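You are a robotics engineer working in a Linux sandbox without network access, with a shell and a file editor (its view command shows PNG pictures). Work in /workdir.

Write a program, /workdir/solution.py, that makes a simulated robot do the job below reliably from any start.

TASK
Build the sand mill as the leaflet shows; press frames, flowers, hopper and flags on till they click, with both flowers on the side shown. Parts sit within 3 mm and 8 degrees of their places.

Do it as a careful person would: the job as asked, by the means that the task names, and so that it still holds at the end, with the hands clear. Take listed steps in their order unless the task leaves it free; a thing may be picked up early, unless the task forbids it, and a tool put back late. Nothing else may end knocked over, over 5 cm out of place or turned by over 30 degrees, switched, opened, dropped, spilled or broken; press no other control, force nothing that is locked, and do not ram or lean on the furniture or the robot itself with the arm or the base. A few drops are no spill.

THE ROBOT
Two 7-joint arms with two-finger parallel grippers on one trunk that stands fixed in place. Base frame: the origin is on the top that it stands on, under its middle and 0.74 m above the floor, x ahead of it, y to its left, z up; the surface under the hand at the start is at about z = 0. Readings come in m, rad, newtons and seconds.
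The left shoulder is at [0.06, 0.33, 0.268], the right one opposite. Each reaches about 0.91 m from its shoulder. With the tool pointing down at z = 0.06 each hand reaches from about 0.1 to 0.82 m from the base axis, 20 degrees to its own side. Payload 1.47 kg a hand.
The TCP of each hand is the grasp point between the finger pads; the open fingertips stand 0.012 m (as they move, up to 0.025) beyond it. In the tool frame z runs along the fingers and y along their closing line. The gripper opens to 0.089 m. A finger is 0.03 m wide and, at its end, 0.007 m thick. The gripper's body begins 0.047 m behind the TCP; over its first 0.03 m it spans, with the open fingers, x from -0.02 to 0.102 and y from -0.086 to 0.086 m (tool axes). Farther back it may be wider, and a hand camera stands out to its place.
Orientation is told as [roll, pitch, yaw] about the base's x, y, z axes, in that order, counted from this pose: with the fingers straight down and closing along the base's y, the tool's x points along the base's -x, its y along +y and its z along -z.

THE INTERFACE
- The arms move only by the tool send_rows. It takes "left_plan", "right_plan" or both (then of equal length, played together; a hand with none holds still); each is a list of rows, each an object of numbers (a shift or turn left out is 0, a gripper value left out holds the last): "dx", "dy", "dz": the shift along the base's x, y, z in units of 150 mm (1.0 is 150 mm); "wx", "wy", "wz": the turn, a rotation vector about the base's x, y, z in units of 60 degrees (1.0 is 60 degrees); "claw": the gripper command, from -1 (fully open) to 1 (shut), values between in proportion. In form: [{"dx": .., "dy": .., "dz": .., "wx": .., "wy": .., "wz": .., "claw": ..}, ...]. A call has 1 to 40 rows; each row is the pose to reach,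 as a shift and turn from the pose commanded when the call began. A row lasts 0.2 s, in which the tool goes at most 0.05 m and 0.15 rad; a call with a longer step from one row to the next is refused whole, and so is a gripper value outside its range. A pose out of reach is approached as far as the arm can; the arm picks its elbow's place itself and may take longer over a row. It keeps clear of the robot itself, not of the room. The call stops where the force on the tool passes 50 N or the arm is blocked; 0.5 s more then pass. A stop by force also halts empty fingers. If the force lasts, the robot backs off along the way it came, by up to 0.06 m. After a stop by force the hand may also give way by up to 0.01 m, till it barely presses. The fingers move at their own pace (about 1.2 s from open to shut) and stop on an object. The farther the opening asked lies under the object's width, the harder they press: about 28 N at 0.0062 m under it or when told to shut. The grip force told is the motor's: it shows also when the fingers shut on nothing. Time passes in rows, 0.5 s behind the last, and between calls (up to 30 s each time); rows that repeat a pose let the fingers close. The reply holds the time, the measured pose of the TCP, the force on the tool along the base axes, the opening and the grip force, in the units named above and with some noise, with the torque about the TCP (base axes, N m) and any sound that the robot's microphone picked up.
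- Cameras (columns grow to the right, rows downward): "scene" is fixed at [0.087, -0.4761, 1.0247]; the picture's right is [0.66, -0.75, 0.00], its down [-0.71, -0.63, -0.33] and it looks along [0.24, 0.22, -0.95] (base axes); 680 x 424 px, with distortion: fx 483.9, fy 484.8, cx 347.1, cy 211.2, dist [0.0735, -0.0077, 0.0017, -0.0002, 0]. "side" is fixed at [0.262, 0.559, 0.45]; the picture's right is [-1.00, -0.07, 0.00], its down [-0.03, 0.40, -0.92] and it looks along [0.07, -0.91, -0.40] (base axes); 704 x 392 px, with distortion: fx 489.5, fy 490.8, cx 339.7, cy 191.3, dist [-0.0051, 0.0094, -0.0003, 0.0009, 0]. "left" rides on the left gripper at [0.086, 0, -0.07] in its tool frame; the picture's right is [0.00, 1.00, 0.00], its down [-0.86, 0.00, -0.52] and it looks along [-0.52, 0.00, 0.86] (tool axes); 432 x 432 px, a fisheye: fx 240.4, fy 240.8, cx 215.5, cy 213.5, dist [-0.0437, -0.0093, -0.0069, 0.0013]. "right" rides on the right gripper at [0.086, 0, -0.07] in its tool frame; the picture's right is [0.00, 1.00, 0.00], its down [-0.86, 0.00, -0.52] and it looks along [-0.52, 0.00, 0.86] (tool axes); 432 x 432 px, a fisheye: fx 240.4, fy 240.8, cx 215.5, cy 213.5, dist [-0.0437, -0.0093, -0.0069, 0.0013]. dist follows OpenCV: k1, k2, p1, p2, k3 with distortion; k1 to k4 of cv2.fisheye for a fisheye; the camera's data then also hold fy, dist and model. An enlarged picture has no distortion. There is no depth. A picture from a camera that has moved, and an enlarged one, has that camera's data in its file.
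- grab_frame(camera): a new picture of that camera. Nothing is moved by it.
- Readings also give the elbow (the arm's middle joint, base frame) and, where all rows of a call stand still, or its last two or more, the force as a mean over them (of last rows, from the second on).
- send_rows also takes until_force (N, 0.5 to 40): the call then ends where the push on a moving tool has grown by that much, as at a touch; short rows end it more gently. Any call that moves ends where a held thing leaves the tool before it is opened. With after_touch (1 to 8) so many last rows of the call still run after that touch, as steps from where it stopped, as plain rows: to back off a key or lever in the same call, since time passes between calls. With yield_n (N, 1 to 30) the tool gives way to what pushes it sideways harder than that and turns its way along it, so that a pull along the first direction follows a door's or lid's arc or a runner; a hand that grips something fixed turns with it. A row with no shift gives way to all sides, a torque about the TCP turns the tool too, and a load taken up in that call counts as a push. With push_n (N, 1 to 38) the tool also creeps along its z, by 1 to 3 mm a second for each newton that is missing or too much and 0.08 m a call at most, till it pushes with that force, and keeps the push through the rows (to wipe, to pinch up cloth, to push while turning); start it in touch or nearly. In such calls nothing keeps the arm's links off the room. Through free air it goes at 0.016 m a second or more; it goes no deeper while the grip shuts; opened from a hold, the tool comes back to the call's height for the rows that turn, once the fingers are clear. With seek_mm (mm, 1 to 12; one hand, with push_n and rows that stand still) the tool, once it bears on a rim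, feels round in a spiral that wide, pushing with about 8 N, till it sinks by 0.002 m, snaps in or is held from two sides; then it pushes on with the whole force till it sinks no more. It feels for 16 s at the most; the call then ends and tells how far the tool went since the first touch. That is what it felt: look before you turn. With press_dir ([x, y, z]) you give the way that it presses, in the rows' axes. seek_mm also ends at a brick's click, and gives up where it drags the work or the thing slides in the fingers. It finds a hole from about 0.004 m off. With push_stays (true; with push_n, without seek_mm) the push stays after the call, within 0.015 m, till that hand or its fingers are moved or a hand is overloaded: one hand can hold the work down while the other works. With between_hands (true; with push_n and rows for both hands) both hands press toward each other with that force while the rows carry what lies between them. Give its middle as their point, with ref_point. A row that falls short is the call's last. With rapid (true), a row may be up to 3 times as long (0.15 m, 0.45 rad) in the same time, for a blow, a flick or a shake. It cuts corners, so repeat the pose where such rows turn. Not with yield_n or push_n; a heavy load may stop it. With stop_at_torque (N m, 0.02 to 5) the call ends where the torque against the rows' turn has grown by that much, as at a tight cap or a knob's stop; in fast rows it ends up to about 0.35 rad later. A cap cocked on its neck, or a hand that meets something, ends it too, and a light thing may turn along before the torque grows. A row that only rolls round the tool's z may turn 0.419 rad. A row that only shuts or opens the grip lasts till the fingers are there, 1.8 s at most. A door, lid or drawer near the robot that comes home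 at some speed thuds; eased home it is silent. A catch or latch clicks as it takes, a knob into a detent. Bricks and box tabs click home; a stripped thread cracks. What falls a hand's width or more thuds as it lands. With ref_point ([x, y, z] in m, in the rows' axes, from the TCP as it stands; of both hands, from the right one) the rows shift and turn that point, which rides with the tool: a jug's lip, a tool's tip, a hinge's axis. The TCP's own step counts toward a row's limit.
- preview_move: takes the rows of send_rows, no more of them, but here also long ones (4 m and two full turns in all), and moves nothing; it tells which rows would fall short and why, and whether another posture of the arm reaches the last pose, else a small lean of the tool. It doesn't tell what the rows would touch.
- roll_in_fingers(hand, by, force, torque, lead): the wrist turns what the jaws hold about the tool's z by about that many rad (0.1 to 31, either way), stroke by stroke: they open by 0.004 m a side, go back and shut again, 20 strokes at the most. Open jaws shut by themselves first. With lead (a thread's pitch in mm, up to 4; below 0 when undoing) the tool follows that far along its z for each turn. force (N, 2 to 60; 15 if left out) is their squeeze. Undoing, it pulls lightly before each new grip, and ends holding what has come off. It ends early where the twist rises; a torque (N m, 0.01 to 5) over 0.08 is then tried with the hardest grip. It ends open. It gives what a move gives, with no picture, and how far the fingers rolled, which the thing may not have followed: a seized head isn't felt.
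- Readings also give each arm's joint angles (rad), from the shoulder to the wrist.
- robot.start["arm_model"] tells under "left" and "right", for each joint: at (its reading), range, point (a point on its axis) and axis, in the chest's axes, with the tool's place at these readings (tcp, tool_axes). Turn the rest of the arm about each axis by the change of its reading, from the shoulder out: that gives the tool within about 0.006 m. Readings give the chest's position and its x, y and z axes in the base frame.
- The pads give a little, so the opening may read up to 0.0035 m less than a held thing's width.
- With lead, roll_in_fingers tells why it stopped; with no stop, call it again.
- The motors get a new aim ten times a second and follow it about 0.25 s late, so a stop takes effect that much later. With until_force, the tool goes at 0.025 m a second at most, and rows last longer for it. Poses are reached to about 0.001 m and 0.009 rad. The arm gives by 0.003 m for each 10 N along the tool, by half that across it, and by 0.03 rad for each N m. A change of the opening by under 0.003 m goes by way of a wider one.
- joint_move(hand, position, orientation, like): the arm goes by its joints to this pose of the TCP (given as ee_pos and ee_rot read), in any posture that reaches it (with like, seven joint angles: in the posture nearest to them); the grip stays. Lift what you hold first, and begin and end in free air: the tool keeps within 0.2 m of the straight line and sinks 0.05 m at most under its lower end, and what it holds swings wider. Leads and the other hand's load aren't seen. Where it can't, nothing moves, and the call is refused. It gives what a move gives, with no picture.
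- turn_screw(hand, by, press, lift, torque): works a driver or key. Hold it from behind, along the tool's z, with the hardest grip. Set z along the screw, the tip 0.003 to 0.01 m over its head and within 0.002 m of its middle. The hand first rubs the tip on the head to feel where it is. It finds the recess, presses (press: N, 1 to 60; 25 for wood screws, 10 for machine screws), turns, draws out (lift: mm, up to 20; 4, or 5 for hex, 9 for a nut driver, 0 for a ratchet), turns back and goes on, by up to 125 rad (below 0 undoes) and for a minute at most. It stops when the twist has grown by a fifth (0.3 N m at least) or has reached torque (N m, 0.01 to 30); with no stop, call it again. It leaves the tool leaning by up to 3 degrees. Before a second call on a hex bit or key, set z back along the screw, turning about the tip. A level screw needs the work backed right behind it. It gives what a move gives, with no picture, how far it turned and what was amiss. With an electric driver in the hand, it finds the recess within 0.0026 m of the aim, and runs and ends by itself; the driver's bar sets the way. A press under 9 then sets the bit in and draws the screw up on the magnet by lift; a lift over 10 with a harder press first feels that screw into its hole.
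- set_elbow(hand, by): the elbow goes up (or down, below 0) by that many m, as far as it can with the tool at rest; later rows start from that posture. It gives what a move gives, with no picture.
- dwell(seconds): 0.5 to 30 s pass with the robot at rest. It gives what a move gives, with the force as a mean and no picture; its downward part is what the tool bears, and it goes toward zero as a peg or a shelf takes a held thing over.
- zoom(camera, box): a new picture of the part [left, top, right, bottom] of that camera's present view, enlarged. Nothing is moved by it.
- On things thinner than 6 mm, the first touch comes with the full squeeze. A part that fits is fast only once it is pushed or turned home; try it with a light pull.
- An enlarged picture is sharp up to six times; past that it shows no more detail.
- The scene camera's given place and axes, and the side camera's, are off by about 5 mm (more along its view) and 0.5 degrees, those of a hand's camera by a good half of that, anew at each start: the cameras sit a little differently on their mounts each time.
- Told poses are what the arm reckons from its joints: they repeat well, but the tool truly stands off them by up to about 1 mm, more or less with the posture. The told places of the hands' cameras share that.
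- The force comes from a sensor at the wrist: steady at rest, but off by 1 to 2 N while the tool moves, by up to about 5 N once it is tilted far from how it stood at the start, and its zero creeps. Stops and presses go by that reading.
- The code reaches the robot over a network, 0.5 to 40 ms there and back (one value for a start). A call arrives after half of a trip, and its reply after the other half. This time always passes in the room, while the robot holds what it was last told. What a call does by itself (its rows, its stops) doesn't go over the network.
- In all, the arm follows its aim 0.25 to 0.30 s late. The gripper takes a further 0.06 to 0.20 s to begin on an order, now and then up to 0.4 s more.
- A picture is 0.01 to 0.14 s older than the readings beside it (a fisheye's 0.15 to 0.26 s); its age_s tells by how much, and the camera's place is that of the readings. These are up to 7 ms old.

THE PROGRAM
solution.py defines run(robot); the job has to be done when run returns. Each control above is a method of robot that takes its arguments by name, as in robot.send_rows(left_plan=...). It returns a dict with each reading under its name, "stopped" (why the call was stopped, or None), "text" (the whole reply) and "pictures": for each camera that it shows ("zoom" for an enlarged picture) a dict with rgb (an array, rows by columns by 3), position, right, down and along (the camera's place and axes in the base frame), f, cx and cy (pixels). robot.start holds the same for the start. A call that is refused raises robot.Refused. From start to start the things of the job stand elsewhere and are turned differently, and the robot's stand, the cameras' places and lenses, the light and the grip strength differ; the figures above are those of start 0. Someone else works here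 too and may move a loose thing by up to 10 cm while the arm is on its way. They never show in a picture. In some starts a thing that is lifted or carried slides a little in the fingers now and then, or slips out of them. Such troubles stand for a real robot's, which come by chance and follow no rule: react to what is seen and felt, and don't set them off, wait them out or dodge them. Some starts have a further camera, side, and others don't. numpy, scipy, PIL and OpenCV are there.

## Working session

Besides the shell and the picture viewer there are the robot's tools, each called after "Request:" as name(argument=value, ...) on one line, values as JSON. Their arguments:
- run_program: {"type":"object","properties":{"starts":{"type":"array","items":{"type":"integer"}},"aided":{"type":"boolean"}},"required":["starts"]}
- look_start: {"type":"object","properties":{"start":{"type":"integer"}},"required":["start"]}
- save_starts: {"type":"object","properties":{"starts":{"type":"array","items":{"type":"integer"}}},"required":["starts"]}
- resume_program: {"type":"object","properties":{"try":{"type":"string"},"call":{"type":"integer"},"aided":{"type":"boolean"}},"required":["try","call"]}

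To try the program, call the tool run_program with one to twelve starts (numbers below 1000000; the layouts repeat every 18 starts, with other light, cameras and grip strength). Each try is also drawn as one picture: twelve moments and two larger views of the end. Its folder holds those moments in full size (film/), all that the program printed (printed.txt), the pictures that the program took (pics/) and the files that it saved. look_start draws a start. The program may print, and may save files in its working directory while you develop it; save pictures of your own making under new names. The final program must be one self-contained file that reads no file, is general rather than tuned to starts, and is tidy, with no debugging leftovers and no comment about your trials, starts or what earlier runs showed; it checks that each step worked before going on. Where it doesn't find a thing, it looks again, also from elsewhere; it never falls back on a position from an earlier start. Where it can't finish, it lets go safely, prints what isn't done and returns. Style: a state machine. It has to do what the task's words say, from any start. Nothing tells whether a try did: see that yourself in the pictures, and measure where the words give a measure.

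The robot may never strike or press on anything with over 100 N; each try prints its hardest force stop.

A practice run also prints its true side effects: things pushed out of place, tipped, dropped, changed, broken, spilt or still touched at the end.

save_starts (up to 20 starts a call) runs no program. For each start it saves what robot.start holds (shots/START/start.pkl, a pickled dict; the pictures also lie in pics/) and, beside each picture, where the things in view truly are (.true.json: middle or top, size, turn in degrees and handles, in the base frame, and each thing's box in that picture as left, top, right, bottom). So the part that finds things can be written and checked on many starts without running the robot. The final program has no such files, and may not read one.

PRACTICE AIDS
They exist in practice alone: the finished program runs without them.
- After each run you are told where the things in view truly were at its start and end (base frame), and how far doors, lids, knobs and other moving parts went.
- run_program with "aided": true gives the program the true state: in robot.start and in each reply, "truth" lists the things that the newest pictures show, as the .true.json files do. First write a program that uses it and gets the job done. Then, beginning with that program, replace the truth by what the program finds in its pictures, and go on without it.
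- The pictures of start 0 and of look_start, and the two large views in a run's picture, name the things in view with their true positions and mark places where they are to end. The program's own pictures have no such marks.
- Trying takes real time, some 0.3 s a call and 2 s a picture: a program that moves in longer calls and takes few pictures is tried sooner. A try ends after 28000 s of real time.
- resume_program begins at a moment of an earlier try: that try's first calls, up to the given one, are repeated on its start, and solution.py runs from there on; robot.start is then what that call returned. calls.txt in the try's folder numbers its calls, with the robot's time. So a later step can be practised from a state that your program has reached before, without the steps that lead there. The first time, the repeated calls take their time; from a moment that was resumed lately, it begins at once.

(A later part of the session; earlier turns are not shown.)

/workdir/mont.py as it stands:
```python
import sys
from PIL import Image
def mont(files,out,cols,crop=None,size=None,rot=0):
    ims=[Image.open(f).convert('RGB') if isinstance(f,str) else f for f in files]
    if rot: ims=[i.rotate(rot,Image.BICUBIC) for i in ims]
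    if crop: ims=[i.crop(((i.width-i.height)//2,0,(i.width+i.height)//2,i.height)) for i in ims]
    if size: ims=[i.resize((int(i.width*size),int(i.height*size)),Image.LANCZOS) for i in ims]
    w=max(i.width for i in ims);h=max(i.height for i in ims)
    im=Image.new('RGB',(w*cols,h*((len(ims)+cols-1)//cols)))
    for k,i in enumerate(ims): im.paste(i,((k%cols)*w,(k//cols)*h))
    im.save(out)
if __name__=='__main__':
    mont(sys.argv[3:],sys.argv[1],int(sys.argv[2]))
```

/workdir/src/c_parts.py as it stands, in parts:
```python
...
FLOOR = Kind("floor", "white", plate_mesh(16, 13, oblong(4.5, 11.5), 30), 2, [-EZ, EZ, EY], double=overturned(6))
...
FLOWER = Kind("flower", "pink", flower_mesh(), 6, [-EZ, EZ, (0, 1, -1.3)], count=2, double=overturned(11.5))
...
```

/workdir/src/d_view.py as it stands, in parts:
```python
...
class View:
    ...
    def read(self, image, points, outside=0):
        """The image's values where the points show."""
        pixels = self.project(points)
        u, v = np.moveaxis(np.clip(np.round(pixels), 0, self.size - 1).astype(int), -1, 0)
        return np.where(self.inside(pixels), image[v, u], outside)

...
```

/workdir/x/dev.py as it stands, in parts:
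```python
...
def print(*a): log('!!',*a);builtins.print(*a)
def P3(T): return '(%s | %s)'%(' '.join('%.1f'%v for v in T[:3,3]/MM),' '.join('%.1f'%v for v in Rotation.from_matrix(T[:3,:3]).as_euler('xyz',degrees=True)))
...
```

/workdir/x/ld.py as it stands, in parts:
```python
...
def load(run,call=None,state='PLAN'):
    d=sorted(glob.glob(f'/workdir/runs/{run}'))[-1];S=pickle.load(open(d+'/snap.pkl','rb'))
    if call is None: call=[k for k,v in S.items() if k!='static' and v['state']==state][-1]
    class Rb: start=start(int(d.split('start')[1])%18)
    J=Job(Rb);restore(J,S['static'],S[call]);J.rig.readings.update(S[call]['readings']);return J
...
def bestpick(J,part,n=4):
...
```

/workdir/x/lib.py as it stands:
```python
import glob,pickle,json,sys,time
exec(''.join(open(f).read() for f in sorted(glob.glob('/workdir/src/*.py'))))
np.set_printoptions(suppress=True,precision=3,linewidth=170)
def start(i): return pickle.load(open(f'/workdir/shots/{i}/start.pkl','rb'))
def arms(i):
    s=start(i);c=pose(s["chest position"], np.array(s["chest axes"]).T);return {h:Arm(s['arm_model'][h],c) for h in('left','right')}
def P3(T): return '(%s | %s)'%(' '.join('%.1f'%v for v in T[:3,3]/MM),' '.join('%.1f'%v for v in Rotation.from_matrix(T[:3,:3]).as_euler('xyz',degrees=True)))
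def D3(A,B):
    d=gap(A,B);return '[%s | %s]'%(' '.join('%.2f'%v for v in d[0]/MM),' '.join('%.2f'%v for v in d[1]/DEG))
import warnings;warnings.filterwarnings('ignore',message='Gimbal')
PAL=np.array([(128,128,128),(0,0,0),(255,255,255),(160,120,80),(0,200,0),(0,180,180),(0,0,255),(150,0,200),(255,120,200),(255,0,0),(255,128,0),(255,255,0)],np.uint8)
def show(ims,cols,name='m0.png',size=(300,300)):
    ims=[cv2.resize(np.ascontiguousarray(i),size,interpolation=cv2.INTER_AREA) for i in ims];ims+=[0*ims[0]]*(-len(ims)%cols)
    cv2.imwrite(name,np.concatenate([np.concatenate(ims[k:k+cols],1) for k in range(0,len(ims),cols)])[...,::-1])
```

```bash
cd /workdir && cat src/h_world.py src/l_look.py; cat x/why.py
```

```text
# ---------------------------------------------------------------------------
# What stands where
# ---------------------------------------------------------------------------

def best_run(values):
    """First and last index of the run of values with the greatest sum."""
    sums = np.r_[0, np.cumsum(values)]
    end = int(np.argmax(sums - np.minimum.accumulate(sums)))
    return int(np.argmin(sums[:end + 1])), end - 1


def table_corners(views):
    """The least and the greatest x and y of the table's top."""
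    xs, ys = np.arange(-0.4, 1.0, 4 * MM), np.arange(-1.3, 1.3, 2 * MM)
    labels = np.array([view.read(view.labels, lattice(xs, ys, [0])[:, :, 0], COLOURS.index("dark")) for view in views])
    wood, wall = ((labels == COLOURS.index(name)).sum(0) for name in ("wood", "other"))
    table = 2 * wood > wall
    right, left = best_run(table[(xs > 0.1) & (xs < 0.6)].mean(0) - 0.2)
    near, far = best_run(table[:, right:left].mean(1) - 0.1)
    return np.array([xs[near], ys[right]]), np.array([xs[far], ys[left]])


@dataclass(eq=False)
class Seat:
    """A part's place in the mill."""

    kind: Kind
    local: np.ndarray   # its pose in the base's frame
    bearers: list       # the seats of the parts that guide and bear it
    free: float         # so far out of the seat it is free of them
    drop: float = 0.0   # so far out it is let go; with 0 it is pressed in till it clicks
    filled: bool = False

    @property
    def clicks(self):
        return bool(self.bearers) and not self.drop

    @property
    def backed(self):
        """Whether pressing the part in would shove or tip the mill, were it not for the other hand."""
        return self.kind in (FLOWER, FLAG)


def leaflet_seats():
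    """The seats in the leaflet's order. The base's sockets are on its +y side, and the flowers go on +x."""
    seats = []

    def add(kind, place, bearers, free, drop=0, axes=np.eye(4)):
        seats.append(Seat(kind, pose(np.array(place) * MM) @ axes, bearers, free * MM, drop * MM))
        return seats[-1]

    across, level = turn(EZ * 90 * DEG), turn(EY * 90 * DEG)
    base = add(BASE, (0, 0, 0), [], 0)
    lower = [base] + [add(TALL_FRAME, (x, 0, 16), [base], 10, axes=across) for x in (-30, 30)]
    big_wheel = add(BIG_WHEEL, (0, 0, 55.6), lower, 51, 11, level)
    floor = add(FLOOR, (0, 0, 95.8), lower, 7.5, 5.5)
    upper = [floor] + [add(SHORT_FRAME, (x, 0, 107.8), [floor], 10, axes=across) for x in (-30, 30)]
    small_wheel = add(SMALL_WHEEL, (0, 0, 138.6), upper, 42, 11, level)
    roof = add(ROOF, (0, 0, 169.7), upper, 7.5, 5.5)
    add(FLOWER, (38, 0, 55.6), [big_wheel], 10, axes=level)
    add(FLOWER, (38, 0, 138.6), [small_wheel], 10, axes=level)
    hopper = add(HOPPER, (0, 0, 176.7), [roof], 9)
    add(RAKE, (62, 40, 5), [base], 23, 6)
    add(SPADE, (-62, 40, 5), [base], 23, 6)
    add(FLAG, (42, 0, 181.7), [roof, hopper], 9)
    add(FLAG, (-42, 0, 181.7), [roof, hopper], 9)
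    add(SIEVE, (0, 0, 212), [roof, hopper], 12, 3)
    return seats


class World:
    """The table, with walls at its right and far edges, and the things on it."""

    def __init__(self, views):
        for view in views:
            view.balance()
        self.low, self.high = table_corners(views)
        self.ground = 0.29   # all below is taken as filled until it has been looked at
        self.site = None     # where the mill is built
        self.seats = leaflet_seats()
        self.loose, self.fixtures = [], []
        self.clutter = np.zeros((0, 3))

    def but(self, **changes):
        world = copy.copy(self)
        vars(world).update(changes)
        return world

    def without(self, *parts):
        return self.but(loose=[part for part in self.loose if part not in parts])

    def before(self, seat):
        """The world with the mill built up to that seat."""
        return self.but(seats=[replace(earlier, filled=True) for earlier in self.seats[:self.seats.index(seat)]])

    def seated(self, seat):
        return Part(seat.kind, self.site @ seat.local)

    def way_out(self, seat):
        return self.site[:3, 0] if seat.kind is FLOWER else EZ

    @property
    def mill(self):
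        return [self.seated(seat) for seat in self.seats if seat.filled]

    @property
    def open_seats(self):
        return [seat for seat in self.seats if not seat.filled]

    @property
    def things(self):
        return self.mill + self.loose + self.fixtures

    def points(self):
        return np.concatenate([self.clutter] + [part.skin for part in self.things])

    def wall_gaps(self, points):
        return np.minimum(points[..., 1] - self.low[1], self.high[0] - points[..., 0])


# ---------------------------------------------------------------------------
# Looking
# ---------------------------------------------------------------------------

IN_FINGERS = (2, 0.5, 3, 0.7, 2.5, 2)             # how a held part may be off, in the tool's axes
IN_MILL = (1.5, 1.5, 0.3, 0.03, 0.03, 1)          # how the parts of the mill may be off together
OTHER_ARM = (1.5, 1.5, 1.5, 0.2, 0.2, 0.2)        # how one arm may be off the other
# For each hand the stations of a survey: x of the spot looked at and the azimuth of the look.
STATIONS = {"left": ((0.4, 0), (0.2, 150), (0.2, -140), (0.33, -70)),
            "right": ((0.2, -150), (0.4, 20), (0.18, 140), (0.33, -50))}


class Eyes:
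    """Keeps the world's model true to the pictures."""

    def __init__(self, rig, world):
        self.rig, self.world = rig, world
        self.surveys = 0
        self.stale = True   # whether something has gone astray since the last survey

    def close_views(self, points, worker=None, margin=8 * MM):
        """Enlarged views of the points from both hands. Places in them count as the working hand reckons them."""
        views = []
        for hand in self.rig.hands:
            view = self.rig.close_view(hand, points, margin)
            if view:
                view.sigma = OTHER_ARM if hand.other is worker else view.sigma
                views.append(view)
        return views

    def stations(self):
        """Take the hands from station to station over the table, and yield the hand that has got to one."""
        world, (left, right) = self.world, self.rig.hands
        middle = (world.low[1] + 0.35) / 2
        visit(world, left, [left.looking(np.array([0.3, 0.25, 0]), azimuth, 70, 0.48) for azimuth in (-20, 20, -60)])
        for hand, ys in ((right, np.linspace(middle, world.low[1] + 0.2, 4)), (left, np.linspace(0.3, middle + 0.1, 4))):
            for y, (x, azimuth) in zip(ys, STATIONS[hand.name]):
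                azimuth += 50 * self.surveys
                if visit(world, hand, [hand.looking(np.array([x, y, 0]), azimuth + aside, elevation, 0.46 / math.sin(elevation * DEG))
                                       for aside in (0, 30, -30, 60, -60) for elevation in (72, 62)]):
                    yield hand

    def green_view(self, hand, view):
        """An enlarged picture of the largest green patch in a hand's view."""
        boxes = cv2.connectedComponentsWithStats(view.mask("green").astype(np.uint8))[2][1:]
        if not len(boxes):
            return []
        left, top, width, height, _ = boxes[boxes[:, 4].argmax()].tolist()
        box = np.clip([left - 12, top - 12, left + width + 12, top + height + 12], 0, view.size[0])
        return [self.rig.picture("zoom", hand, box=box.tolist())]

    def calibrate(self, base, wide, close):
        """Learn how the hands' cameras sit, from the base seen from all round and from each hand's own fingers."""
        bodies = [body_of(base, 5)] + [Body([(FINGERS, hand.first_pose)], (0.3, 0.2, 0.4, 0.2, 0.2, 0.2), only_in=hand.first_view)
                                       for hand in self.rig.hands]
        for views, reach in ((wide, 8 * MM), (close, 3 * MM), (close, 1.5 * MM)):
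            fit(bodies, views + [hand.first_view for hand in self.rig.hands], reach=reach,
                cameras=[hand.camera for hand in self.rig.hands])
            bodies[0] = second_thoughts(BASE, bodies[0].pose, views, [])
        base.pose = bodies[0].pose

    def survey(self):
        """Look the whole table over, and find the mill and the loose parts."""
        world, wide, close = self.world, [], []
        for hand in self.stations():
            wide.append(self.rig.wide_view(hand))
            close += [] if world.fixtures else self.green_view(hand, wide[-1])
        self.surveys += 1
        if len(wide) < 4:
            raise Lost("the hands could not get round the table")
        if not world.fixtures:
            world.low, world.high = table_corners(wide)
        region = (VOLUME[..., 2] < 0.11) & (world.wall_gaps(VOLUME) > 0) & (VOLUME[..., 0] > world.low[0]) & (VOLUME[..., 1] < 0.55)
        for hand in self.rig.hands:
            region &= np.linalg.norm((VOLUME - hand.arm.shoulder)[..., :2], axis=-1) > 0.07
        for part in world.mill:
            region |= np.linalg.norm(VOLUME - part.middle, axis=-1) < 0.1
        if not world.fixtures:
            base = Finder(wide, region).find(BASE)
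            if not base:
                raise Lost("the base was not found")
            self.calibrate(base, wide, close)
            world.loose = [base]
        finder = Finder(wide, region, self.close_views)
        self.take_stock(finder)
        if not world.fixtures:
            self.find_fixtures(finder)
        self.stale = False

    def take_stock(self, finder):
        """Keep what is still where it was, and search for the rest of the kit."""
        world = self.world
        if world.mill and not finder.confirms(world.mill[0], world.mill[1:]):
            base = finder.find(BASE)
            if not base:
                raise Lost("the base was not found")
            world.site = finder.found.pop().pose
        sure = [part for part in world.mill + world.loose
                if finder.confirms(part, [other for other in world.things if norm(other.middle - part.middle) > 0])]
        doubtful = [seat for seat in world.seats
                    if seat.filled and not any(norm(part.middle - world.seated(seat).middle) == 0 for part in sure)]
        for part in sure:
            finder.note(part)
        world.loose = [part for part in world.loose if part in sure]
        known = [part.kind for part in world.mill + world.loose + [hand.load for hand in self.rig.hands if hand.load]]
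        finds = [(kind, finder.find(kind)) for kind in KIT for _ in range(kind.count - known.count(kind))]
        world.loose += [part for _, part in finds if part]
        for seat in doubtful:
            stray = finder.find(seat.kind)
            if stray and norm(stray.middle - world.seated(seat).middle) > 22 * MM:
                world.loose.append(stray)
                seat.filled = False
        missing = [kind.name for kind, part in finds if not part]
        if missing and (self.surveys < 2 or not world.fixtures):
            raise Lost("not found: " + ", ".join(missing))

    def find_fixtures(self, finder):
        """Place the leaflet, the holders of the frames and of the tools, and whatever else stands about."""
        world = self.world
        holders = []
        for holder, kinds, span in ((RACK, (TALL_FRAME, SHORT_FRAME), 148 * MM), (STAND, (SPADE, RAKE), 66 * MM)):
            places = [part.pose[:3, 3] * (1, 1, 0) for part in world.loose if part.kind in kinds]
            if norm(np.ptp(places, axis=0) - EY * span) > 15 * MM:
                world.loose = [part for part in world.loose if part.kind not in kinds]
                raise Lost(f"the {holder.name} was not found")
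            holders.append(Part(holder, pose(np.mean(places, 0))))
        world.fixtures = [finder.leaflet(world.loose[0])] + holders
        finder.note(world.fixtures[0])
        world.clutter = finder.clutter((0.16, world.low[1] + 0.03), world.high - 0.03)
        world.ground = 0.0

    def measure(self, bodies, views, others):
        """Fit the bodies, and make sure that the pictures do show them there. All but the first may be hidden."""
        first = bodies[0]
        for reach in (3 * MM, 7 * MM):
            fit(bodies, views, others, reach)
            if first.pieces[0][0] is FLAG:
                first.pieces = [(FLAG, rolled_right(first.pose, views, others))]
            cover = triangles_of([piece for body in bodies for piece in body.pieces] + others)
            doubtful = [body for body in bodies if (body is first or body.points > 60)
                        and body.score < max(0.42, 1.05 - colour_share(body.pieces, views, cover))]
            if not doubtful:
                return
        raise Lost(f"the {doubtful[0].pieces[0][0].name} is not where it was expected")

    def locate(self, hand, part):
        """Measure a loose part's pose anew for the hand that is above it. If that fails, the part is forgotten."""
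        self.world.loose.remove(part)
        views, others = self.close_views(part.skin, hand, 12 * MM), [other.piece for other in self.world.things]
        body = body_of(part)
        self.measure([body], views, others)
        if part.kind is not FLAG:
            body = second_thoughts(part.kind, body.pose, views, others)
        part.pose = body.pose
        self.world.loose.append(part)

    def held(self, hand):
        return Body([(hand.load.kind, hand.pose @ hand.hold)], IN_FINGERS, hand.pose @ shift(z=15 * MM))

    def offered(self, hand):
        """The pose of the part that the other hand holds out, as this hand reckons it."""
        body = self.held(hand.other)
        body.sigma = np.hypot(body.sigma, 1)
        self.measure([body], self.close_views(apply(body.pose, hand.other.load.kind.skin), hand, 12 * MM), [])
        hand.other.hold = inv(hand.other.pose) @ body.pose
        return body.pose

    def bearers(self, seat, site):
        """What bears a seat as a body, and the rest of the mill."""
        filled = [other for other in self.world.seats if other.filled]
        body = Body([(other.kind, site @ other.local) for other in seat.bearers], IN_MILL, pose((site @ seat.local)[:3, 3]))
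        return body, [(other.kind, site @ other.local) for other in filled if other not in seat.bearers and other is not seat]

    def sight(self, hand, seat, site):
        """Measure how a hand holds its part. Returns the site that the seat's bearers tell."""
        held, (bearers, rest) = self.held(hand), self.bearers(seat, site)
        points = np.r_[apply(held.pose, seat.kind.skin), apply(site @ seat.local, seat.kind.skin)]
        self.measure([held, bearers], self.close_views(points, hand, 30 * MM), rest)
        hand.hold = inv(hand.pose) @ held.pose
        return bearers.pose @ inv(seat.bearers[0].local)

    def inspect(self, hand, seat):
        """Measure the part that should be in a seat. Returns it, and the site that its bearers tell."""
        part, (bearers, rest) = self.world.seated(seat), self.bearers(seat, self.world.site)
        body = Body([part.piece], (2, 2, 2, 3, 3, 3))
        self.measure([body, bearers], self.close_views(part.skin, hand, 30 * MM), rest)
        return Part(seat.kind, body.pose), bearers.pose @ inv(seat.bearers[0].local)

    def watch(self, hand, pieces, avoid):
        """Put a hand where it sees the pieces well, from another side than the working hand does."""
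        worker = hand.other
        points = np.concatenate([apply(T, kind.skin[spread(kind.skin, kind.radius / 5)]) for kind, T in pieces])
        target = points.mean(0)
        cover = np.r_[triangles_of(pieces + near(self.world.things, target, 0.2)),
                      apply(worker.pose, box_triangles(gripper_boxes(worker.width)))]
        first_ray = unit(target - (worker.pose @ worker.mount)[:3, 3])

        def merit(tool):
            view = hand.view_from(tool)
            view.balls, ray = worker.arm.balls(worker.posture), target - view.eye
            ahead = unit(ray) @ view.pose[:3, 2] > math.cos(20 * DEG)
            crossing = min(0.8, norm(np.cross(unit(ray), first_ray)))
            return ahead * view.shows(points, cover).mean() * crossing / max(0.35, norm(ray))

        tools = [hand.looking(target, azimuth, elevation, distance) for azimuth in (-90, -60, -120, -30, -150, -5)
                 for elevation in (20, 32, 45) for distance in (0.34, 0.26, 0.42)]
        merits = np.array([merit(tool) for tool in tools])
        present = 1.4 * merit(hand.pose)
        visit(self.world, hand, [tools[i] for i in np.argsort(-merits) if merits[i] > present], avoid)


def why(S,Q,w=False): return dict(zip("wall upwall ground things avoid self1 self2".split(),[(int(g*1000),) for g in S.gaps(Q,w).min(0)]))
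def explain(S,poses):
    Q=S.arm.postures(poses[0])
    if not Q: print('   no IK')
    for q in Q:
        p=S.arm.follow(q,[T for A,B in zip(poses,poses[1:]) for T in line(A,B,.03,.2)])
        print('   ',q,'nofollow'*(p is None),{k:v for k,v in why(S,q[None] if p is None else p,True).items() if v[0]<5})
```

```bash
cd /workdir && sed -n '/== 638 PICK_UP/,$p' runs/044_start91/out.txt | cut -c1-215 | sed -n '22,80p'
```

```text
   #662 t=1001.7 cpu 0.0 send_rows  right (321.7 120.5 183.4 | -30.5 -8.6 160.2) F[-1.4, -1.5, 0.8] w6.4/28
   #663 t=1003.1 cpu 0.0 send_rows  left (324.7 164.3 153.0 | -11.5 -58.8 -95.4) F[-2.5, -2.3, -3.1] w20.7/0
   #664 t=1004.2 cpu 0.0 send_rows  left (327.3 172.6 158.2 | -11.5 -58.8 -95.4) F[-2.6, -2.3, -3.1] w20.7/0
   #665 t=1006.6 cpu 0.0 send_rows  left (349.2 237.8 198.9 | -11.6 -58.8 -95.3) F[-2.7, -2.2, -2.8] w20.7/0
== 665 INSERT clicks 5
   #666 t=1009.1 cpu 0.6 joint_move  right (354.0 -41.8 359.6 | -10.9 6.0 178.8) F[0.1, 0.0, 0.7] w6.4/27 q[0.21 -0.44 0.41 2.10 0.28 1.25 0.56] dq 0.01
   #667 t=1010.1 cpu 0.0 joint_move  right (324.8 -79.7 310.8 | 0.0 0.1 178.9) F[0.2, -0.1, 0.7] w6.4/28 q[0.06 -0.48 0.56 2.18 0.25 1.38 0.54] dq 0.02
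   #668 t=1012.2 cpu 0.3 send_rows  right (324.8 -79.5 281.0 | -0.1 0.0 179.0) F[0.1, -0.2, 0.7] w6.4/28
  fit66 flag s 0.70 c 0.92 n 109 v2 (318.7 -78.4 205.4 | 0.1 -0.2 141.5) moved [-0.4 0.6 -0.3 | -0.3 0.4 -127.7]
  fit66 roof s 0.75 c 0.85 n 832 v2 (318.1 -37.6 169.3 | -0.0 0.0 91.2) moved [-1.3 -0.0 -0.4 | -0.0 -0.0 1.8]
  HOLD (-6.4 -1.0 75.8 | -179.7 0.2 -142.5)
   #672 t=1019.0 cpu 0.5 send_rows  right (316.3 -74.3 270.4 | -0.1 0.4 -51.4) F[0.2, -0.2, 0.8] w6.4/27
  fit67 flag s 0.57 c 0.74 n 53 v2 (319.2 -79.2 193.3 | -0.5 -0.2 165.1) moved [0.1 0.4 -1.3 | 0.3 0.5 -106.0]
  fit67 roof s 0.75 c 0.86 n 692 v2 (317.9 -38.5 169.0 | -0.0 0.0 91.2) moved [-0.1 -0.9 -0.3 | 0.0 -0.0 0.0]
  HOLD (-6.2 -0.7 77.0 | 179.6 -0.2 -36.5)
   #676 t=1022.0 cpu 0.6 send_rows  left (349.3 237.7 198.5 | -11.5 -58.8 -95.4) F[-2.4, -2.1, -3.1] w0.0/22
!! INSERT: no room to work for the left hand
== 676 RECOVER clicks 5
   #677 t=1027.2 cpu 0.0 send_rows  right (324.9 -79.1 311.3 | 0.3 -0.1 179.3) F[0.1, -0.1, 0.7] w6.4/28
== 677 INSERT clicks 5
   #678 t=1030.0 cpu 0.4 joint_move  right (332.6 -106.3 318.0 | -4.1 5.9 95.5) F[0.1, -0.1, 0.7] w6.4/28 q[-0.05 -0.56 0.63 2.20 0.20 1.39 1.95] dq 0.01
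   #679 t=1031.6 cpu 0.0 joint_move  right (314.4 -84.1 312.9 | -0.5 -0.2 53.0) F[0.2, -0.4, 0.6] w6.4/28 q[-0.02 -0.55 0.61 2.20 0.30 1.41 2.69] dq 0.01
   #680 t=1033.7 cpu 0.3 send_rows  right (313.8 -83.3 282.6 | -0.5 -0.2 53.1) F[0.0, -0.2, 0.3] w6.4/28
  fit68 flag s 0.51 c 0.86 n 114 v2 (318.5 -78.9 206.9 | 0.4 -0.2 -16.8) moved [-0.3 0.0 1.3 | -0.1 -0.4 73.6]
  fit68 roof s 0.77 c 0.83 n 741 v2 (319.2 -38.3 169.4 | 0.0 0.0 91.1) moved [-0.2 -0.7 -0.3 | -0.0 0.0 1.7]
  HOLD (-6.0 -0.3 76.0 | -179.7 -0.3 -110.2)
   #684 t=1038.1 cpu 0.6 send_rows  right (314.8 -79.1 273.0 | -0.5 0.0 -2.1) F[0.2, -0.2, 0.8] w6.4/28 right hand out of reach, approached as far as the arm can: row 11 (row 11: the arm would meet the robot's body;
!! INSERT: the right hand was stopped: out of reach
== 684 RECOVER clicks 5
   #685 t=1040.7 cpu 0.0 send_rows  right (314.3 -84.0 313.8 | -0.3 0.3 53.1) F[-0.1, 0.0, 0.5] w6.4/27
== 685 INSERT clicks 5
   #686 t=1043.7 cpu 0.4 joint_move  right (282.3 -71.4 350.2 | -2.2 0.8 162.2) F[0.1, -0.2, 0.6] w6.4/27 q[-0.36 -0.83 0.76 2.12 0.56 1.64 0.59] dq 0.04
   #687 t=1047.6 cpu 0.0 joint_move  right (314.2 -76.7 311.6 | -0.3 0.1 -21.0) F[0.0, 0.1, 0.7] w6.4/28 q[0.11 -0.48 0.54 2.19 0.24 1.39 -2.23] dq 0.02
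   #688 t=1049.9 cpu 0.3 send_rows  right (313.8 -76.6 282.1 | -0.4 0.1 -20.5) F[0.1, -0.1, 0.5] w6.4/27
  fit69 flag s 0.50 c 0.81 n 115 v2 (318.9 -79.5 206.0 | 0.2 0.1 -162.5) moved [-0.1 -0.1 -0.1 | 0.1 -0.2 -72.1]
  fit69 roof s 0.74 c 0.84 n 786 v2 (318.4 -38.4 169.2 | -0.0 0.0 91.1) moved [-1.0 -0.8 -0.5 | -0.0 -0.0 1.7]
  HOLD (-5.7 -0.4 76.3 | -180.0 -0.4 -38.2)
   #692 t=1054.7 cpu 0.6 send_rows  right (317.9 -84.2 271.7 | -0.5 0.4 44.1) F[0.2, 0.0, 0.9] w6.4/27 the right forearm leant on something, up to 58 N stops so far: 1 stopped in row 13 (right hand): the arm was blo
!! INSERT: the right hand was stopped: stopped in row 13 (right hand): the arm was blocked; the commanded pose is now the measured one
== 692 RECOVER clicks 5
   #693 t=1057.7 cpu 0.0 send_rows  right (313.1 -76.5 312.3 | -0.4 0.2 -21.1) F[-0.1, 0.1, 0.7] w6.4/27 stops so far: 1
== 693 PUT_DOWN clicks 5
!! PUT_DOWN: there is no place to put the flag down
== 693 FINISH clicks 5
   #694 t=1060.2 cpu 0.2 joint_move  left (286.4 145.5 285.2 | -0.3 -18.8 -79.9) F[-0.4, -0.6, -1.7] w0.0/23 q[0.48 -0.86 0.01 2.63 0.29 1.18 2.15] dq 0.01 stops so far: 1
== 694 PUT_DOWN clicks 5
   #695 t=1063.6 cpu 0.2 send_rows until_force=3 right (313.7 -76.8 257.3 | -0.4 0.2 -21.0) F[0.3, -0.3, 1.1] w6.4/27 heard: snap, pop stops so far: 1 stopped in row 13 (right hand): the force on the tool changed by
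   #696 t=1064.7 cpu 0.0 send_rows  right (312.9 -76.8 257.2 | -0.4 0.2 -21.0) F[0.1, -0.1, 0.9] w16.0/0 stops so far: 1
   #697 t=1065.9 cpu 0.0 send_rows  right (312.0 -77.2 267.8 | -0.4 0.2 -21.0) F[0.0, -0.3, 0.6] w16.0/0 stops so far: 1
   #698 t=1067.5 cpu 0.0 send_rows  right (312.7 -76.9 317.3 | -0.3 0.2 -21.1) F[0.1, -0.2, 0.7] w16.0/0 stops so far: 1
   #699 t=1069.4 cpu 0.3 joint_move  right (273.9 66.8 288.3 | 27.1 26.7 1.7) F[0.1, -0.3, 0.6] w16.0/0 q[0.49 -0.15 0.27 2.13 0.74 1.25 -2.58] dq 0.02 stops so far: 1
   #700 t=1074.8 cpu 0.0 joint_move  right (287.9 -221.2 286.6 | -0.1 -18.8 79.9) F[0.3, 0.0, 0.8] w16.0/0 q[-0.39 -1.03 0.34 2.62 0.62 1.54 1.52] dq 0.01 stops so far: 1
!! Not done: the flag is not in its place
!! Not done: the flag is not in its place
!! Not done: the sieve is not in its place
!! Not done: 2 of the joints did not click
```

```bash
cd /workdir && sed -n '/== 530 PICK_UP/,/== 580/p' runs/044_start95/out.txt | cut -c1-200 | grep -v "joint_move"
```

```text
== 530 PICK_UP clicks 5 flag left seat 14 HO (181.7 -253.1 6.2 | 92.8 13.3 -39.7) lean 17 cost 1.1
   #531 t=767.1 cpu 4.2 send_rows  left (187.1 27.9 107.7 | -0.1 -38.9 -29.9) F[-0.6, -0.6, -0.9] w20.8/0
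  fit58 flag s 0.84 c 0.80 n 350 v2 (182.2 -252.0 7.5 | 92.5 13.0 -39.8) moved [0.6 1.1 1.3 | -0.4 -0.1 0.0]
   #539 t=780.0 cpu 0.4 send_rows  left (178.5 -256.5 70.0 | -0.2 -17.6 -130.3) F[-1.2, -0.4, -0.6] w20.8/0
   #540 t=783.4 cpu 0.0 send_rows until_force=4 left (170.5 -266.3 31.7 | -0.2 -17.6 -130.3) F[-0.6, -0.1, -0.7] w20.8/0
   #541 t=785.0 cpu 0.0 send_rows  left (170.3 -266.3 31.6 | -0.2 -17.6 -130.3) F[-0.6, -0.4, -0.8] w6.4/27
   #542 t=786.5 cpu 0.0 send_rows  left (169.7 -266.0 56.4 | -0.2 -17.6 -130.3) F[-1.1, -0.5, -0.9] w6.4/27
   #543 t=787.5 cpu 0.0 send_rows  left (170.3 -266.1 77.1 | -0.2 -17.6 -130.2) F[-0.9, -0.8, -1.5] w6.4/27
== 543 HAND_OVER clicks 5
   #544 t=789.2 cpu 0.6 send_rows  right (347.7 -232.1 286.6 | 0.1 -19.0 105.1) F[-0.1, 0.2, 0.3] w18.8/0
   #551 t=801.8 cpu 0.0 send_rows  right (384.0 36.8 207.6 | -33.5 33.6 -139.6) F[0.4, 0.1, 0.2] w18.8/0
  fit59 flag s 0.49 c 0.80 n 205 v2 (379.8 120.3 118.7 | -45.6 -19.8 163.7) moved [0.0 0.2 -1.4 | -2.0 122.0 -112.5]
!! HAND_OVER: the flag has turned in the fingers
== 554 RECOVER clicks 5
   #555 t=804.7 cpu 0.2 send_rows  right (384.9 4.5 238.9 | -33.5 33.6 -139.6) F[0.3, 0.2, 0.0] w18.8/0
== 555 HAND_OVER clicks 5
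   #556 t=806.1 cpu 0.5 send_rows  right (384.9 4.5 238.9 | -33.5 33.6 -139.6) F[0.3, 0.2, 0.2] w18.8/0
   #559 t=813.1 cpu 0.0 send_rows  right (386.8 68.5 321.9 | 53.3 -49.4 67.2) F[0.5, 0.1, 0.4] w18.8/0
  fit60 flag s 0.46 c 0.68 n 210 v2 (322.4 160.7 285.1 | -65.5 -41.0 -160.9) moved [2.7 0.4 4.8 | -1.3 9.3 -5.2]
   #563 t=815.6 cpu 0.5 send_rows  right (384.1 67.5 317.1 | 64.6 -43.4 53.7) F[0.3, -0.2, 0.0] w18.8/0
   #564 t=819.0 cpu 0.0 send_rows until_force=4 right (361.5 98.9 304.7 | 64.5 -43.4 53.7) F[0.3, 0.1, 0.4] w18.8/0
   #565 t=820.6 cpu 0.0 send_rows  right (361.4 98.8 304.8 | 64.5 -43.5 53.8) F[-0.4, -0.1, 0.7] w6.4/27
   #566 t=822.0 cpu 0.0 send_rows  left (336.1 162.8 307.2 | -44.3 -41.5 -37.6) F[-0.5, -0.8, -1.1] w20.8/0
   #567 t=823.2 cpu 0.0 send_rows  left (336.7 171.1 313.1 | -44.3 -41.5 -37.6) F[-0.9, -0.6, -1.1] w20.8/0
   #568 t=825.4 cpu 0.0 send_rows  left (340.3 238.7 355.3 | -44.3 -41.4 -37.5) F[-0.5, -0.7, -0.9] w20.8/0
== 568 INSERT clicks 5
   #572 t=836.5 cpu 0.0 send_rows  right (304.9 -94.1 281.0 | 0.1 0.1 179.9) F[0.4, 0.4, 0.2] w6.4/27
  fit61 flag s 0.49 c 0.79 n 136 v2 (300.8 -93.2 206.8 | -0.6 -1.3 47.1) moved [1.6 0.6 1.4 | -1.5 -1.1 137.3]
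  fit61 roof s 0.78 c 0.96 n 1056 v2 (299.0 -51.5 169.3 | -0.0 0.0 90.3) moved [-0.4 0.4 -0.4 | -0.0 -0.0 0.6]
  HOLD (-4.4 -1.0 74.5 | 179.5 1.2 -47.3)
   #576 t=844.5 cpu 1.5 send_rows  right (295.0 -97.5 268.8 | 0.5 -1.2 42.9) F[0.2, 0.5, 0.2] w6.4/28
  fit62 flag s 0.37 c 0.51 n 128 v2 (299.9 -92.5 194.4 | -0.0 -0.1 -99.0) moved [0.4 1.2 -0.0 | -0.0 0.1 -9.2]
  fit62 roof s 0.77 c 0.95 n 942 v2 (298.9 -52.6 169.2 | -0.0 0.0 90.3) moved [-0.0 -1.1 -0.1 | 0.0 -0.0 -0.0]
!! INSERT: the flag is not where it was expected
== 579 RECOVER clicks 5
   #580 t=852.7 cpu 1.7 send_rows  right (305.5 -94.2 311.6 | 0.0 -0.3 179.8) F[-0.1, 0.4, 0.1] w6.4/27
== 580 SURVEY clicks 5
```

```bash
cd /workdir && grep -A1 -E "fit6[45]" runs/044_start91/out.txt | grep fit | cut -c1-200; python3 mont.py m.png 2 runs/044_start91/fit064.jpg runs/044_start91/fit065.jpg runs/044_start91/fit066.jpg runs/044_start91/fit068.jpg runs/044_start95/fit058.jpg runs/044_start95/fit059.jpg; grep -n "def rolled_right" -A32 src/*.py | cut -d- -f3- ; grep -n "FLAG\b" src/c_parts.py; grep -n "def flag_mesh" -A12 src/c_parts.py
```

```text
  fit64 flag s 0.80 c 0.89 n 319 v2 (169.6 -218.1 5.7 | -111.4 85.2 -18.2) moved [-0.0 -0.1 -0.0 | -0.2 2.3 -0.0]
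  fit65 flag s 0.75 c 0.90 n 163 v2 (320.3 161.8 120.2 | -9.7 30.2 -114.6) moved [0.3 1.7 0.3 | 0.3 0.3 -0.4]
src/g_find.py:134:def rolled_right(T, views, others):
    """A flag's pose, rolled about its pole to where the views show the pennant."""
    rolls = np.arange(-180, 180, 4) * DEG
    gains = np.zeros(len(rolls))
    yellow = triangles_of(piece for piece in others if piece[0].colour == "yellow")
    for view in views:
        scale = view.focal[0] * MM / norm(view.eye - T[:3, 3])
        known = grown(view.silhouette(np.r_[apply(T, POLE.triangles * MM), yellow]), math.ceil(scale))
        values = (view.mask("yellow") - 0.25) * ~(known | view.mask("dark")) / scale ** 2
        gains += [values[view.silhouette(apply(T @ turn(EZ * roll), PENNANT.triangles * MM)) > 0].sum() for roll in rolls]
    T = T @ turn(EZ * rolls[np.argmax(gains + (rolls == 0) * (10 + 0.15 * gains.max()))])
    bodies = [Body([(FLAG, T @ turn(EZ * roll * DEG))], (0.2, 0.2, 0.5, 0.2, 0.2, 10), T) for roll in (0, -4, 4, -8, 8)]
    for body in bodies:
        fit([body], views, others, 0.6 * MM)
    return max(bodies, key=lambda body: body.score).pose


def near(parts, point, distance=0.08):
    return [part.piece for part in parts if norm(part.middle - point) < part.kind.radius + distance]


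def colour_share(pieces, views, cover):
    """What share of the pieces' visible skin has its own colour in the views."""
    hits = [[False]]
    for (kind, T), view in itertools.product(pieces, views):
        skin = apply(T, kind.skin[spread(kind.skin, kind.radius / 10)])
        in_shade = SHADES.get(kind.colour, kind.colour)
        lit = skin[view.shows(skin, cover) & (view.read(view.mask("dark"), skin) == 0)]
        lit = lit[spread(unit(lit - view.eye), kind.radius / 10 / norm(skin[0] - view.eye))]
        hits.append(view.read(grown(view.mask(kind.colour) | view.mask(in_shade), 2), lit))
    return np.concatenate(hits).mean()


143:FLAG = Kind("flag", "yellow", POLE + PENNANT, 1, [(1, 0.12, 0.03), (-1, 0.12, 0.03), (0.6, -1, 0.03), (-0.6, -1, 0.03)],
150:KIT = [BASE, ROOF, FLOOR, BIG_WHEEL, SMALL_WHEEL, HOPPER, TALL_FRAME, SHORT_FRAME, SIEVE, FLOWER, SPADE, RAKE, FLAG]
```

View /workdir/m.png

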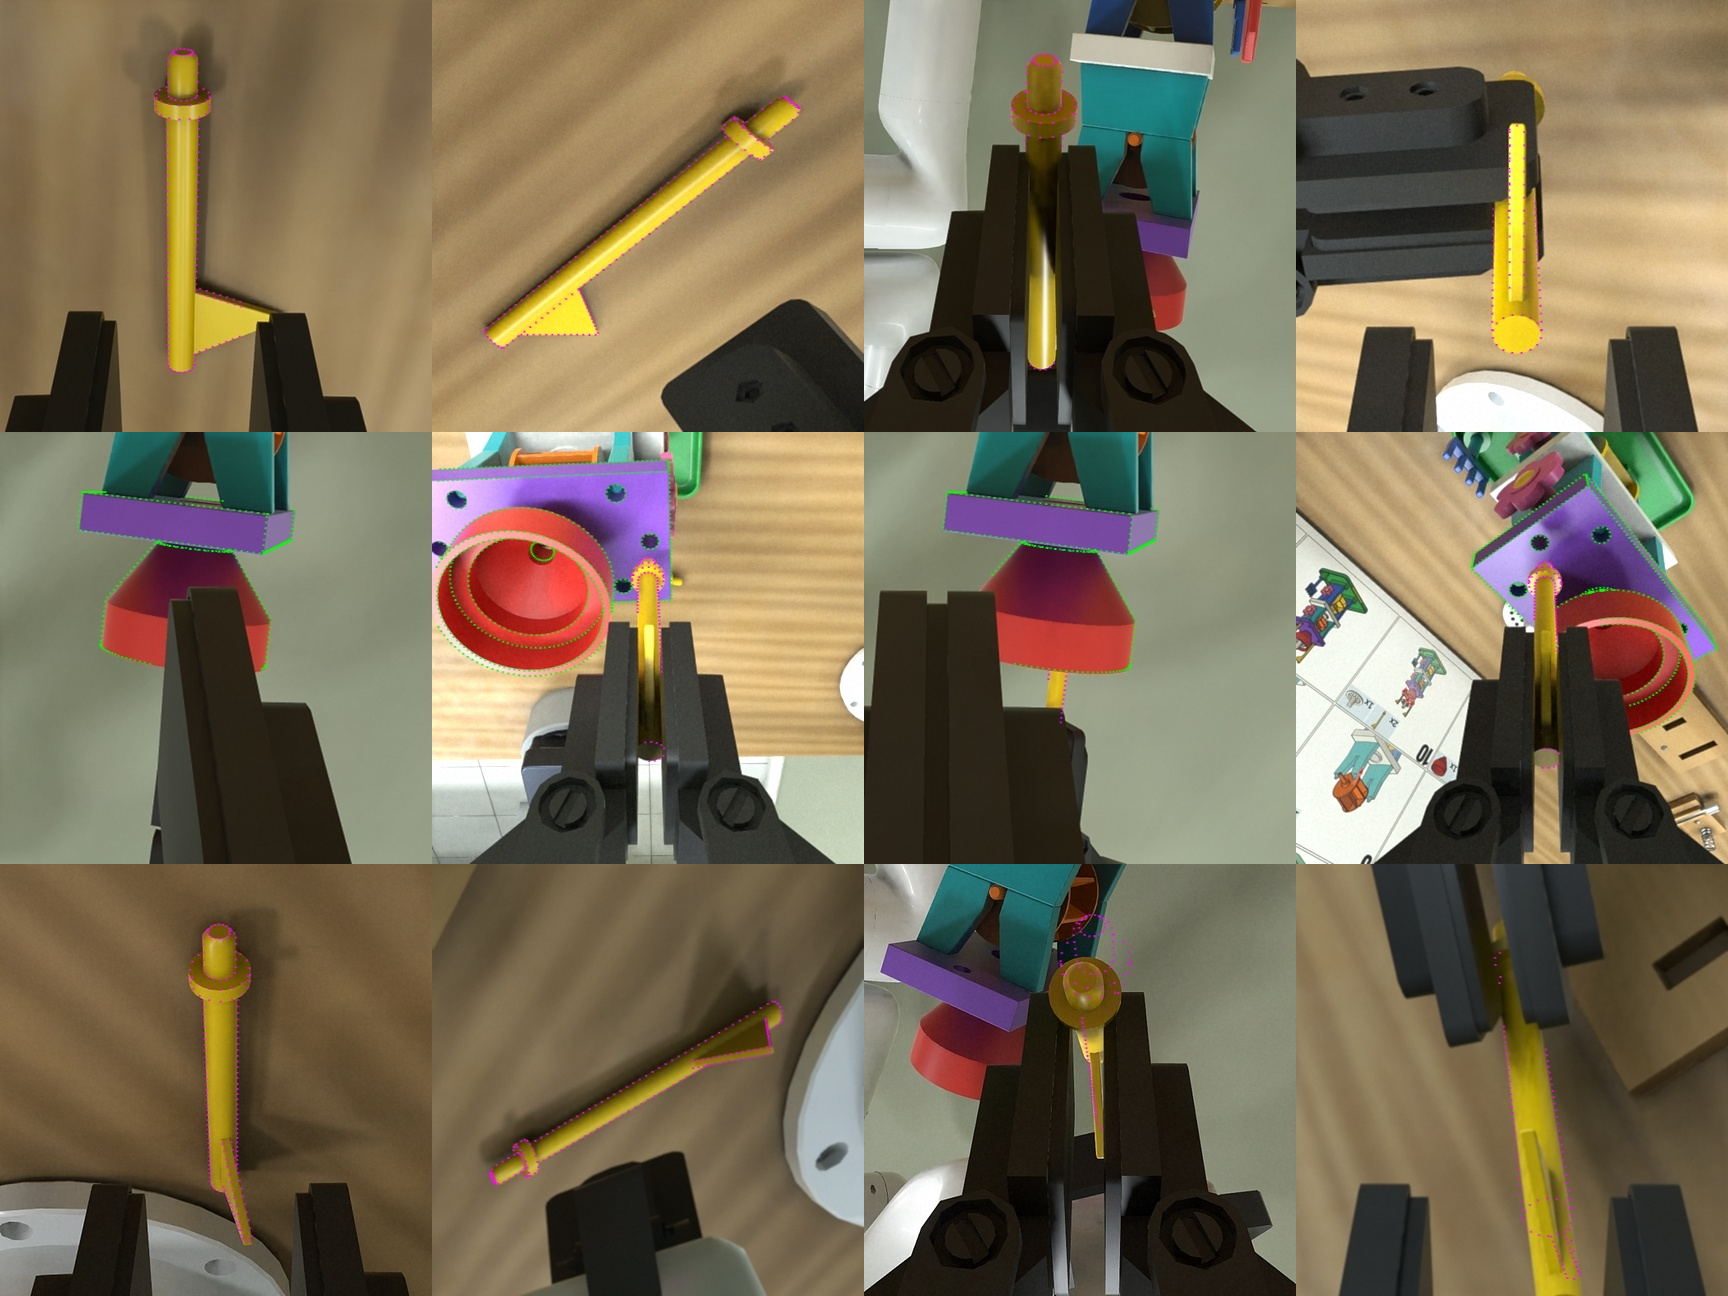

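```bash
cd /workdir && cat > x/t1.py <<'E'
exec(open('/workdir/x/ld.py').read())
import time
J=load('044_start92',186)
for p in J.world.loose: print(p.kind.name,P3(p.pose))
part=[p for p in J.world.loose if p.kind is FLOOR][0]
bestpick(J,part,3)
J=load('044_start100',449)
for p in J.world.loose: print(p.kind.name,P3(p.pose))
part=[p for p in J.world.loose if p.kind is FLOWER][0]
bestpick(J,part,3)
E
OMP_NUM_THREADS=1 python3 x/t1.py; python3 - <<'E'
import cv2,numpy as np
ims=[]
for s in (92,100,104):
    import glob
    f=sorted(glob.glob(f'/workdir/runs/044_start{s}/film/*'))
    print(f[-3:])
E
```

```text
roof (307.3 -173.8 -0.2 | 0.0 -0.0 62.8)
floor (106.6 -69.3 -0.1 | 0.1 -0.0 66.6)
orange wheel (193.0 299.3 23.9 | 90.0 -1.0 -0.4)
hopper (172.9 -236.1 -0.2 | -0.0 -0.0 6.8)
teal frame (343.6 240.7 15.9 | 0.2 -0.0 0.1)
teal frame (343.9 141.1 15.9 | 0.3 0.1 0.0)
sieve (400.3 -37.9 0.1 | 0.0 -0.1 4.7)
flower (219.6 -311.8 21.9 | 0.0 0.0 30.0)
flower (289.3 -362.2 21.9 | -0.0 -0.0 41.9)
spade (339.3 -311.6 3.9 | -0.2 -0.7 89.4)
rake (341.2 -377.7 4.0 | -2.7 -0.3 95.7)
flag (476.5 -362.3 5.4 | -106.6 -84.6 15.8)
flag (171.9 -441.4 5.7 | -170.9 88.3 -69.1)
floor (106.6 -69.3 -0.1 | 0.1 -0.0 66.6) fitting 48
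   left (97.3 -90.8 25.4 | 0.1 -15.0 66.6) [1.55, 0.27, -0.0, 2.11, -0.13, 1.0, -0.35] {'avoid': (-1,)}
   left (97.3 -90.8 25.4 | -0.1 15.0 -113.4) [1.55, 0.27, -0.0, 2.11, -0.13, 1.0, 2.79] {'avoid': (-1,)}
   left (97.3 -90.8 25.4 | -0.1 15.0 -113.4) [0.4, 0.82, 1.34, 2.05, -0.88, 1.35, -2.95] {'avoid': (-1,)}
   right (99.5 -85.8 22.5 | 0.1 -0.0 66.6) [0.74, -0.7, 0.82, 2.96, 0.69, 0.83, 2.9] {'wall': (-17,), 'avoid': (-15,), 'self1': (-23,)}
   right (99.5 -85.8 22.5 | 0.1 -0.0 66.6) [0.74, -0.7, 0.82, 2.96, 0.69, 0.83, 2.9] {'wall': (-17,), 'avoid': (-15,), 'self1': (-23,)}
   right (99.5 -85.8 22.5 | -0.1 0.0 -113.4) [0.97, -0.6, 0.55, 2.98, 0.46, 0.74, -0.07] {'wall': (-24,), 'avoid': (-15,), 'self1': (-2,)}
hopper (305.3 -220.2 5.5 | -54.5 -0.5 22.9)
flower (170.6 -378.4 22.0 | 0.0 0.0 30.0)
spade (291.0 -311.1 3.9 | -0.3 -0.3 89.2)
rake (288.9 -378.3 4.0 | 2.3 0.5 82.4)
flag (109.3 -227.3 5.6 | -91.7 31.8 45.2)
flag (331.2 -474.4 5.7 | -133.2 87.6 -108.9)
sieve (279.9 -127.4 0.3 | -0.0 0.0 -89.1)
flower (170.6 -378.4 22.0 | 0.0 0.0 30.0) fitting 26
   left (170.6 -378.4 49.7 | 0.0 -0.0 150.0) [1.2, 1.34, 1.12, 0.46, -1.07, 1.59, 1.09] {'avoid': (-7,)}
   left (170.6 -378.4 49.7 | 0.0 -0.0 150.0) [1.2, 1.34, 1.12, 0.46, -1.07, 1.59, 1.09] {'avoid': (-7,)}
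   left (170.6 -378.4 49.7 | 0.0 -0.0 150.0) [1.27, 1.23, 0.57, 0.52, -0.54, 1.47, 1.02] {'avoid': (-11,)}
['/workdir/runs/044_start92/film/09_453s.png', '/workdir/runs/044_start92/film/10_601s.png', '/workdir/runs/044_start92/film/11_739s.png']
['/workdir/runs/044_start100/film/09_762s.png', '/workdir/runs/044_start100/film/10_893s.png', '/workdir/runs/044_start100/film/11_1004s.png']
['/workdir/runs/044_start104/film/09_313s.png', '/workdir/runs/044_start104/film/10_372s.png', '/workdir/runs/044_start104/film/11_459s.png']
```

```bash
cd /workdir && python3 mont.py m.png 2 runs/044_start92/film/11*.png runs/044_start100/film/11*.png runs/044_start104/film/11*.png runs/044_start103/film/11*.png; ls runs/044_start104/pics | tail -60 | tr '\n' ' '; grep -h "out of reach" runs/044_start103/out.txt runs/044_start94/out.txt | cut -c1-420 | head -12
```

```text
279_left.json 279_left.png 280_zoom.json 280_zoom.png 284_right.json 284_right.png 288_right.json 288_right.png 291_right.json 291_right.png 294_right.json 294_right.png 297_left.json 297_left.png 301_left.json 301_left.png 304_left.json 304_left.png 307_left.json 307_left.png 308_zoom.json 308_zoom.png 309_zoom.json 309_zoom.png 310_zoom.json 310_zoom.png 311_zoom.json 311_zoom.png 312_zoom.json 312_zoom.png 313_zoom.json 313_zoom.png 314_zoom.json 314_zoom.png 315_zoom.json 315_zoom.png 316_zoom.json 316_zoom.png 321_right.json 321_right.png 324_right.json 324_right.png 327_right.json 327_right.png 330_right.json 330_right.png 334_left.json 334_left.png 337_left.json 337_left.png 340_left.json 340_left.png 343_left.json 343_left.png 344_zoom.json 344_zoom.png 345_zoom.json 345_zoom.png 346_zoom.json 346_zoom.png    #137 t=187.9 cpu 0.0 send_rows until_force=4 left (166.5 -286.9 49.2 | 29.8 -0.2 86.5) F[-0.3, -0.1,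 0.0] w22.4/0 left hand out of reach, approached as far as the arm can: row 14 (row 14: the arm would meet the robot's body; short by 0.003 m and 0.0 rad)
!! PICK_UP: the left hand was stopped: out of reach
   #145 t=201.0 cpu 0.0 send_rows until_force=4 left (166.5 -287.1 49.4 | 30.2 -0.1 86.5) F[-0.1, -0.2, -0.2] w22.4/0 left hand out of reach, approached as far as the arm can: row 14 (row 14: the arm would meet the robot's body; short by 0.004 m and 0.0 rad)
!! PICK_UP: the left hand was stopped: out of reach
   #163 t=228.5 cpu 0.0 send_rows until_force=4 left (167.2 -288.8 57.8 | 30.2 -0.2 84.1) F[-0.2, -0.3, -0.3] w22.4/0 left hand out of reach, approached as far as the arm can: row 11 (row 11: the arm would meet the robot's body; short by 0.005 m and 0.0 rad)
!! PICK_UP: the left hand was stopped: out of reach
   #268 t=377.6 cpu 0.0 send_rows  left (249.2 -265.0 237.2 | 0.7 0.1 88.5) F[0.8, -0.2, 0.0] w46.0/26 left hand out of reach, approached as far as the arm can: row 2 (row 2: the arm would meet the other arm; short by 0.005 m and 0.017 rad)
!! INSERT: the left hand was stopped: out of reach
   #269 t=378.6 cpu 0.2 send_rows  left (249.2 -264.9 237.0 | 0.7 0.2 88.5) F[0.6, -0.2, 0.2] w46.0/26 left hand out of reach, approached as far as the arm can: row 1 (row 1: the arm would meet the other arm; short by 0.004 m and 0.017 rad)
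!! INSERT: the left hand was stopped: out of reach
   #270 t=379.7 cpu 0.3 send_rows  left (249.2 -264.9 237.1 | 0.7 0.2 88.5) F[0.7, 0.0, 0.2] w46.0/26 left hand out of reach, approached as far as the arm can: row 1 (row 1: the arm would meet the other arm; short by 0.005 m and 0.017 rad)
!! INSERT: the left hand was stopped: out of reach
```

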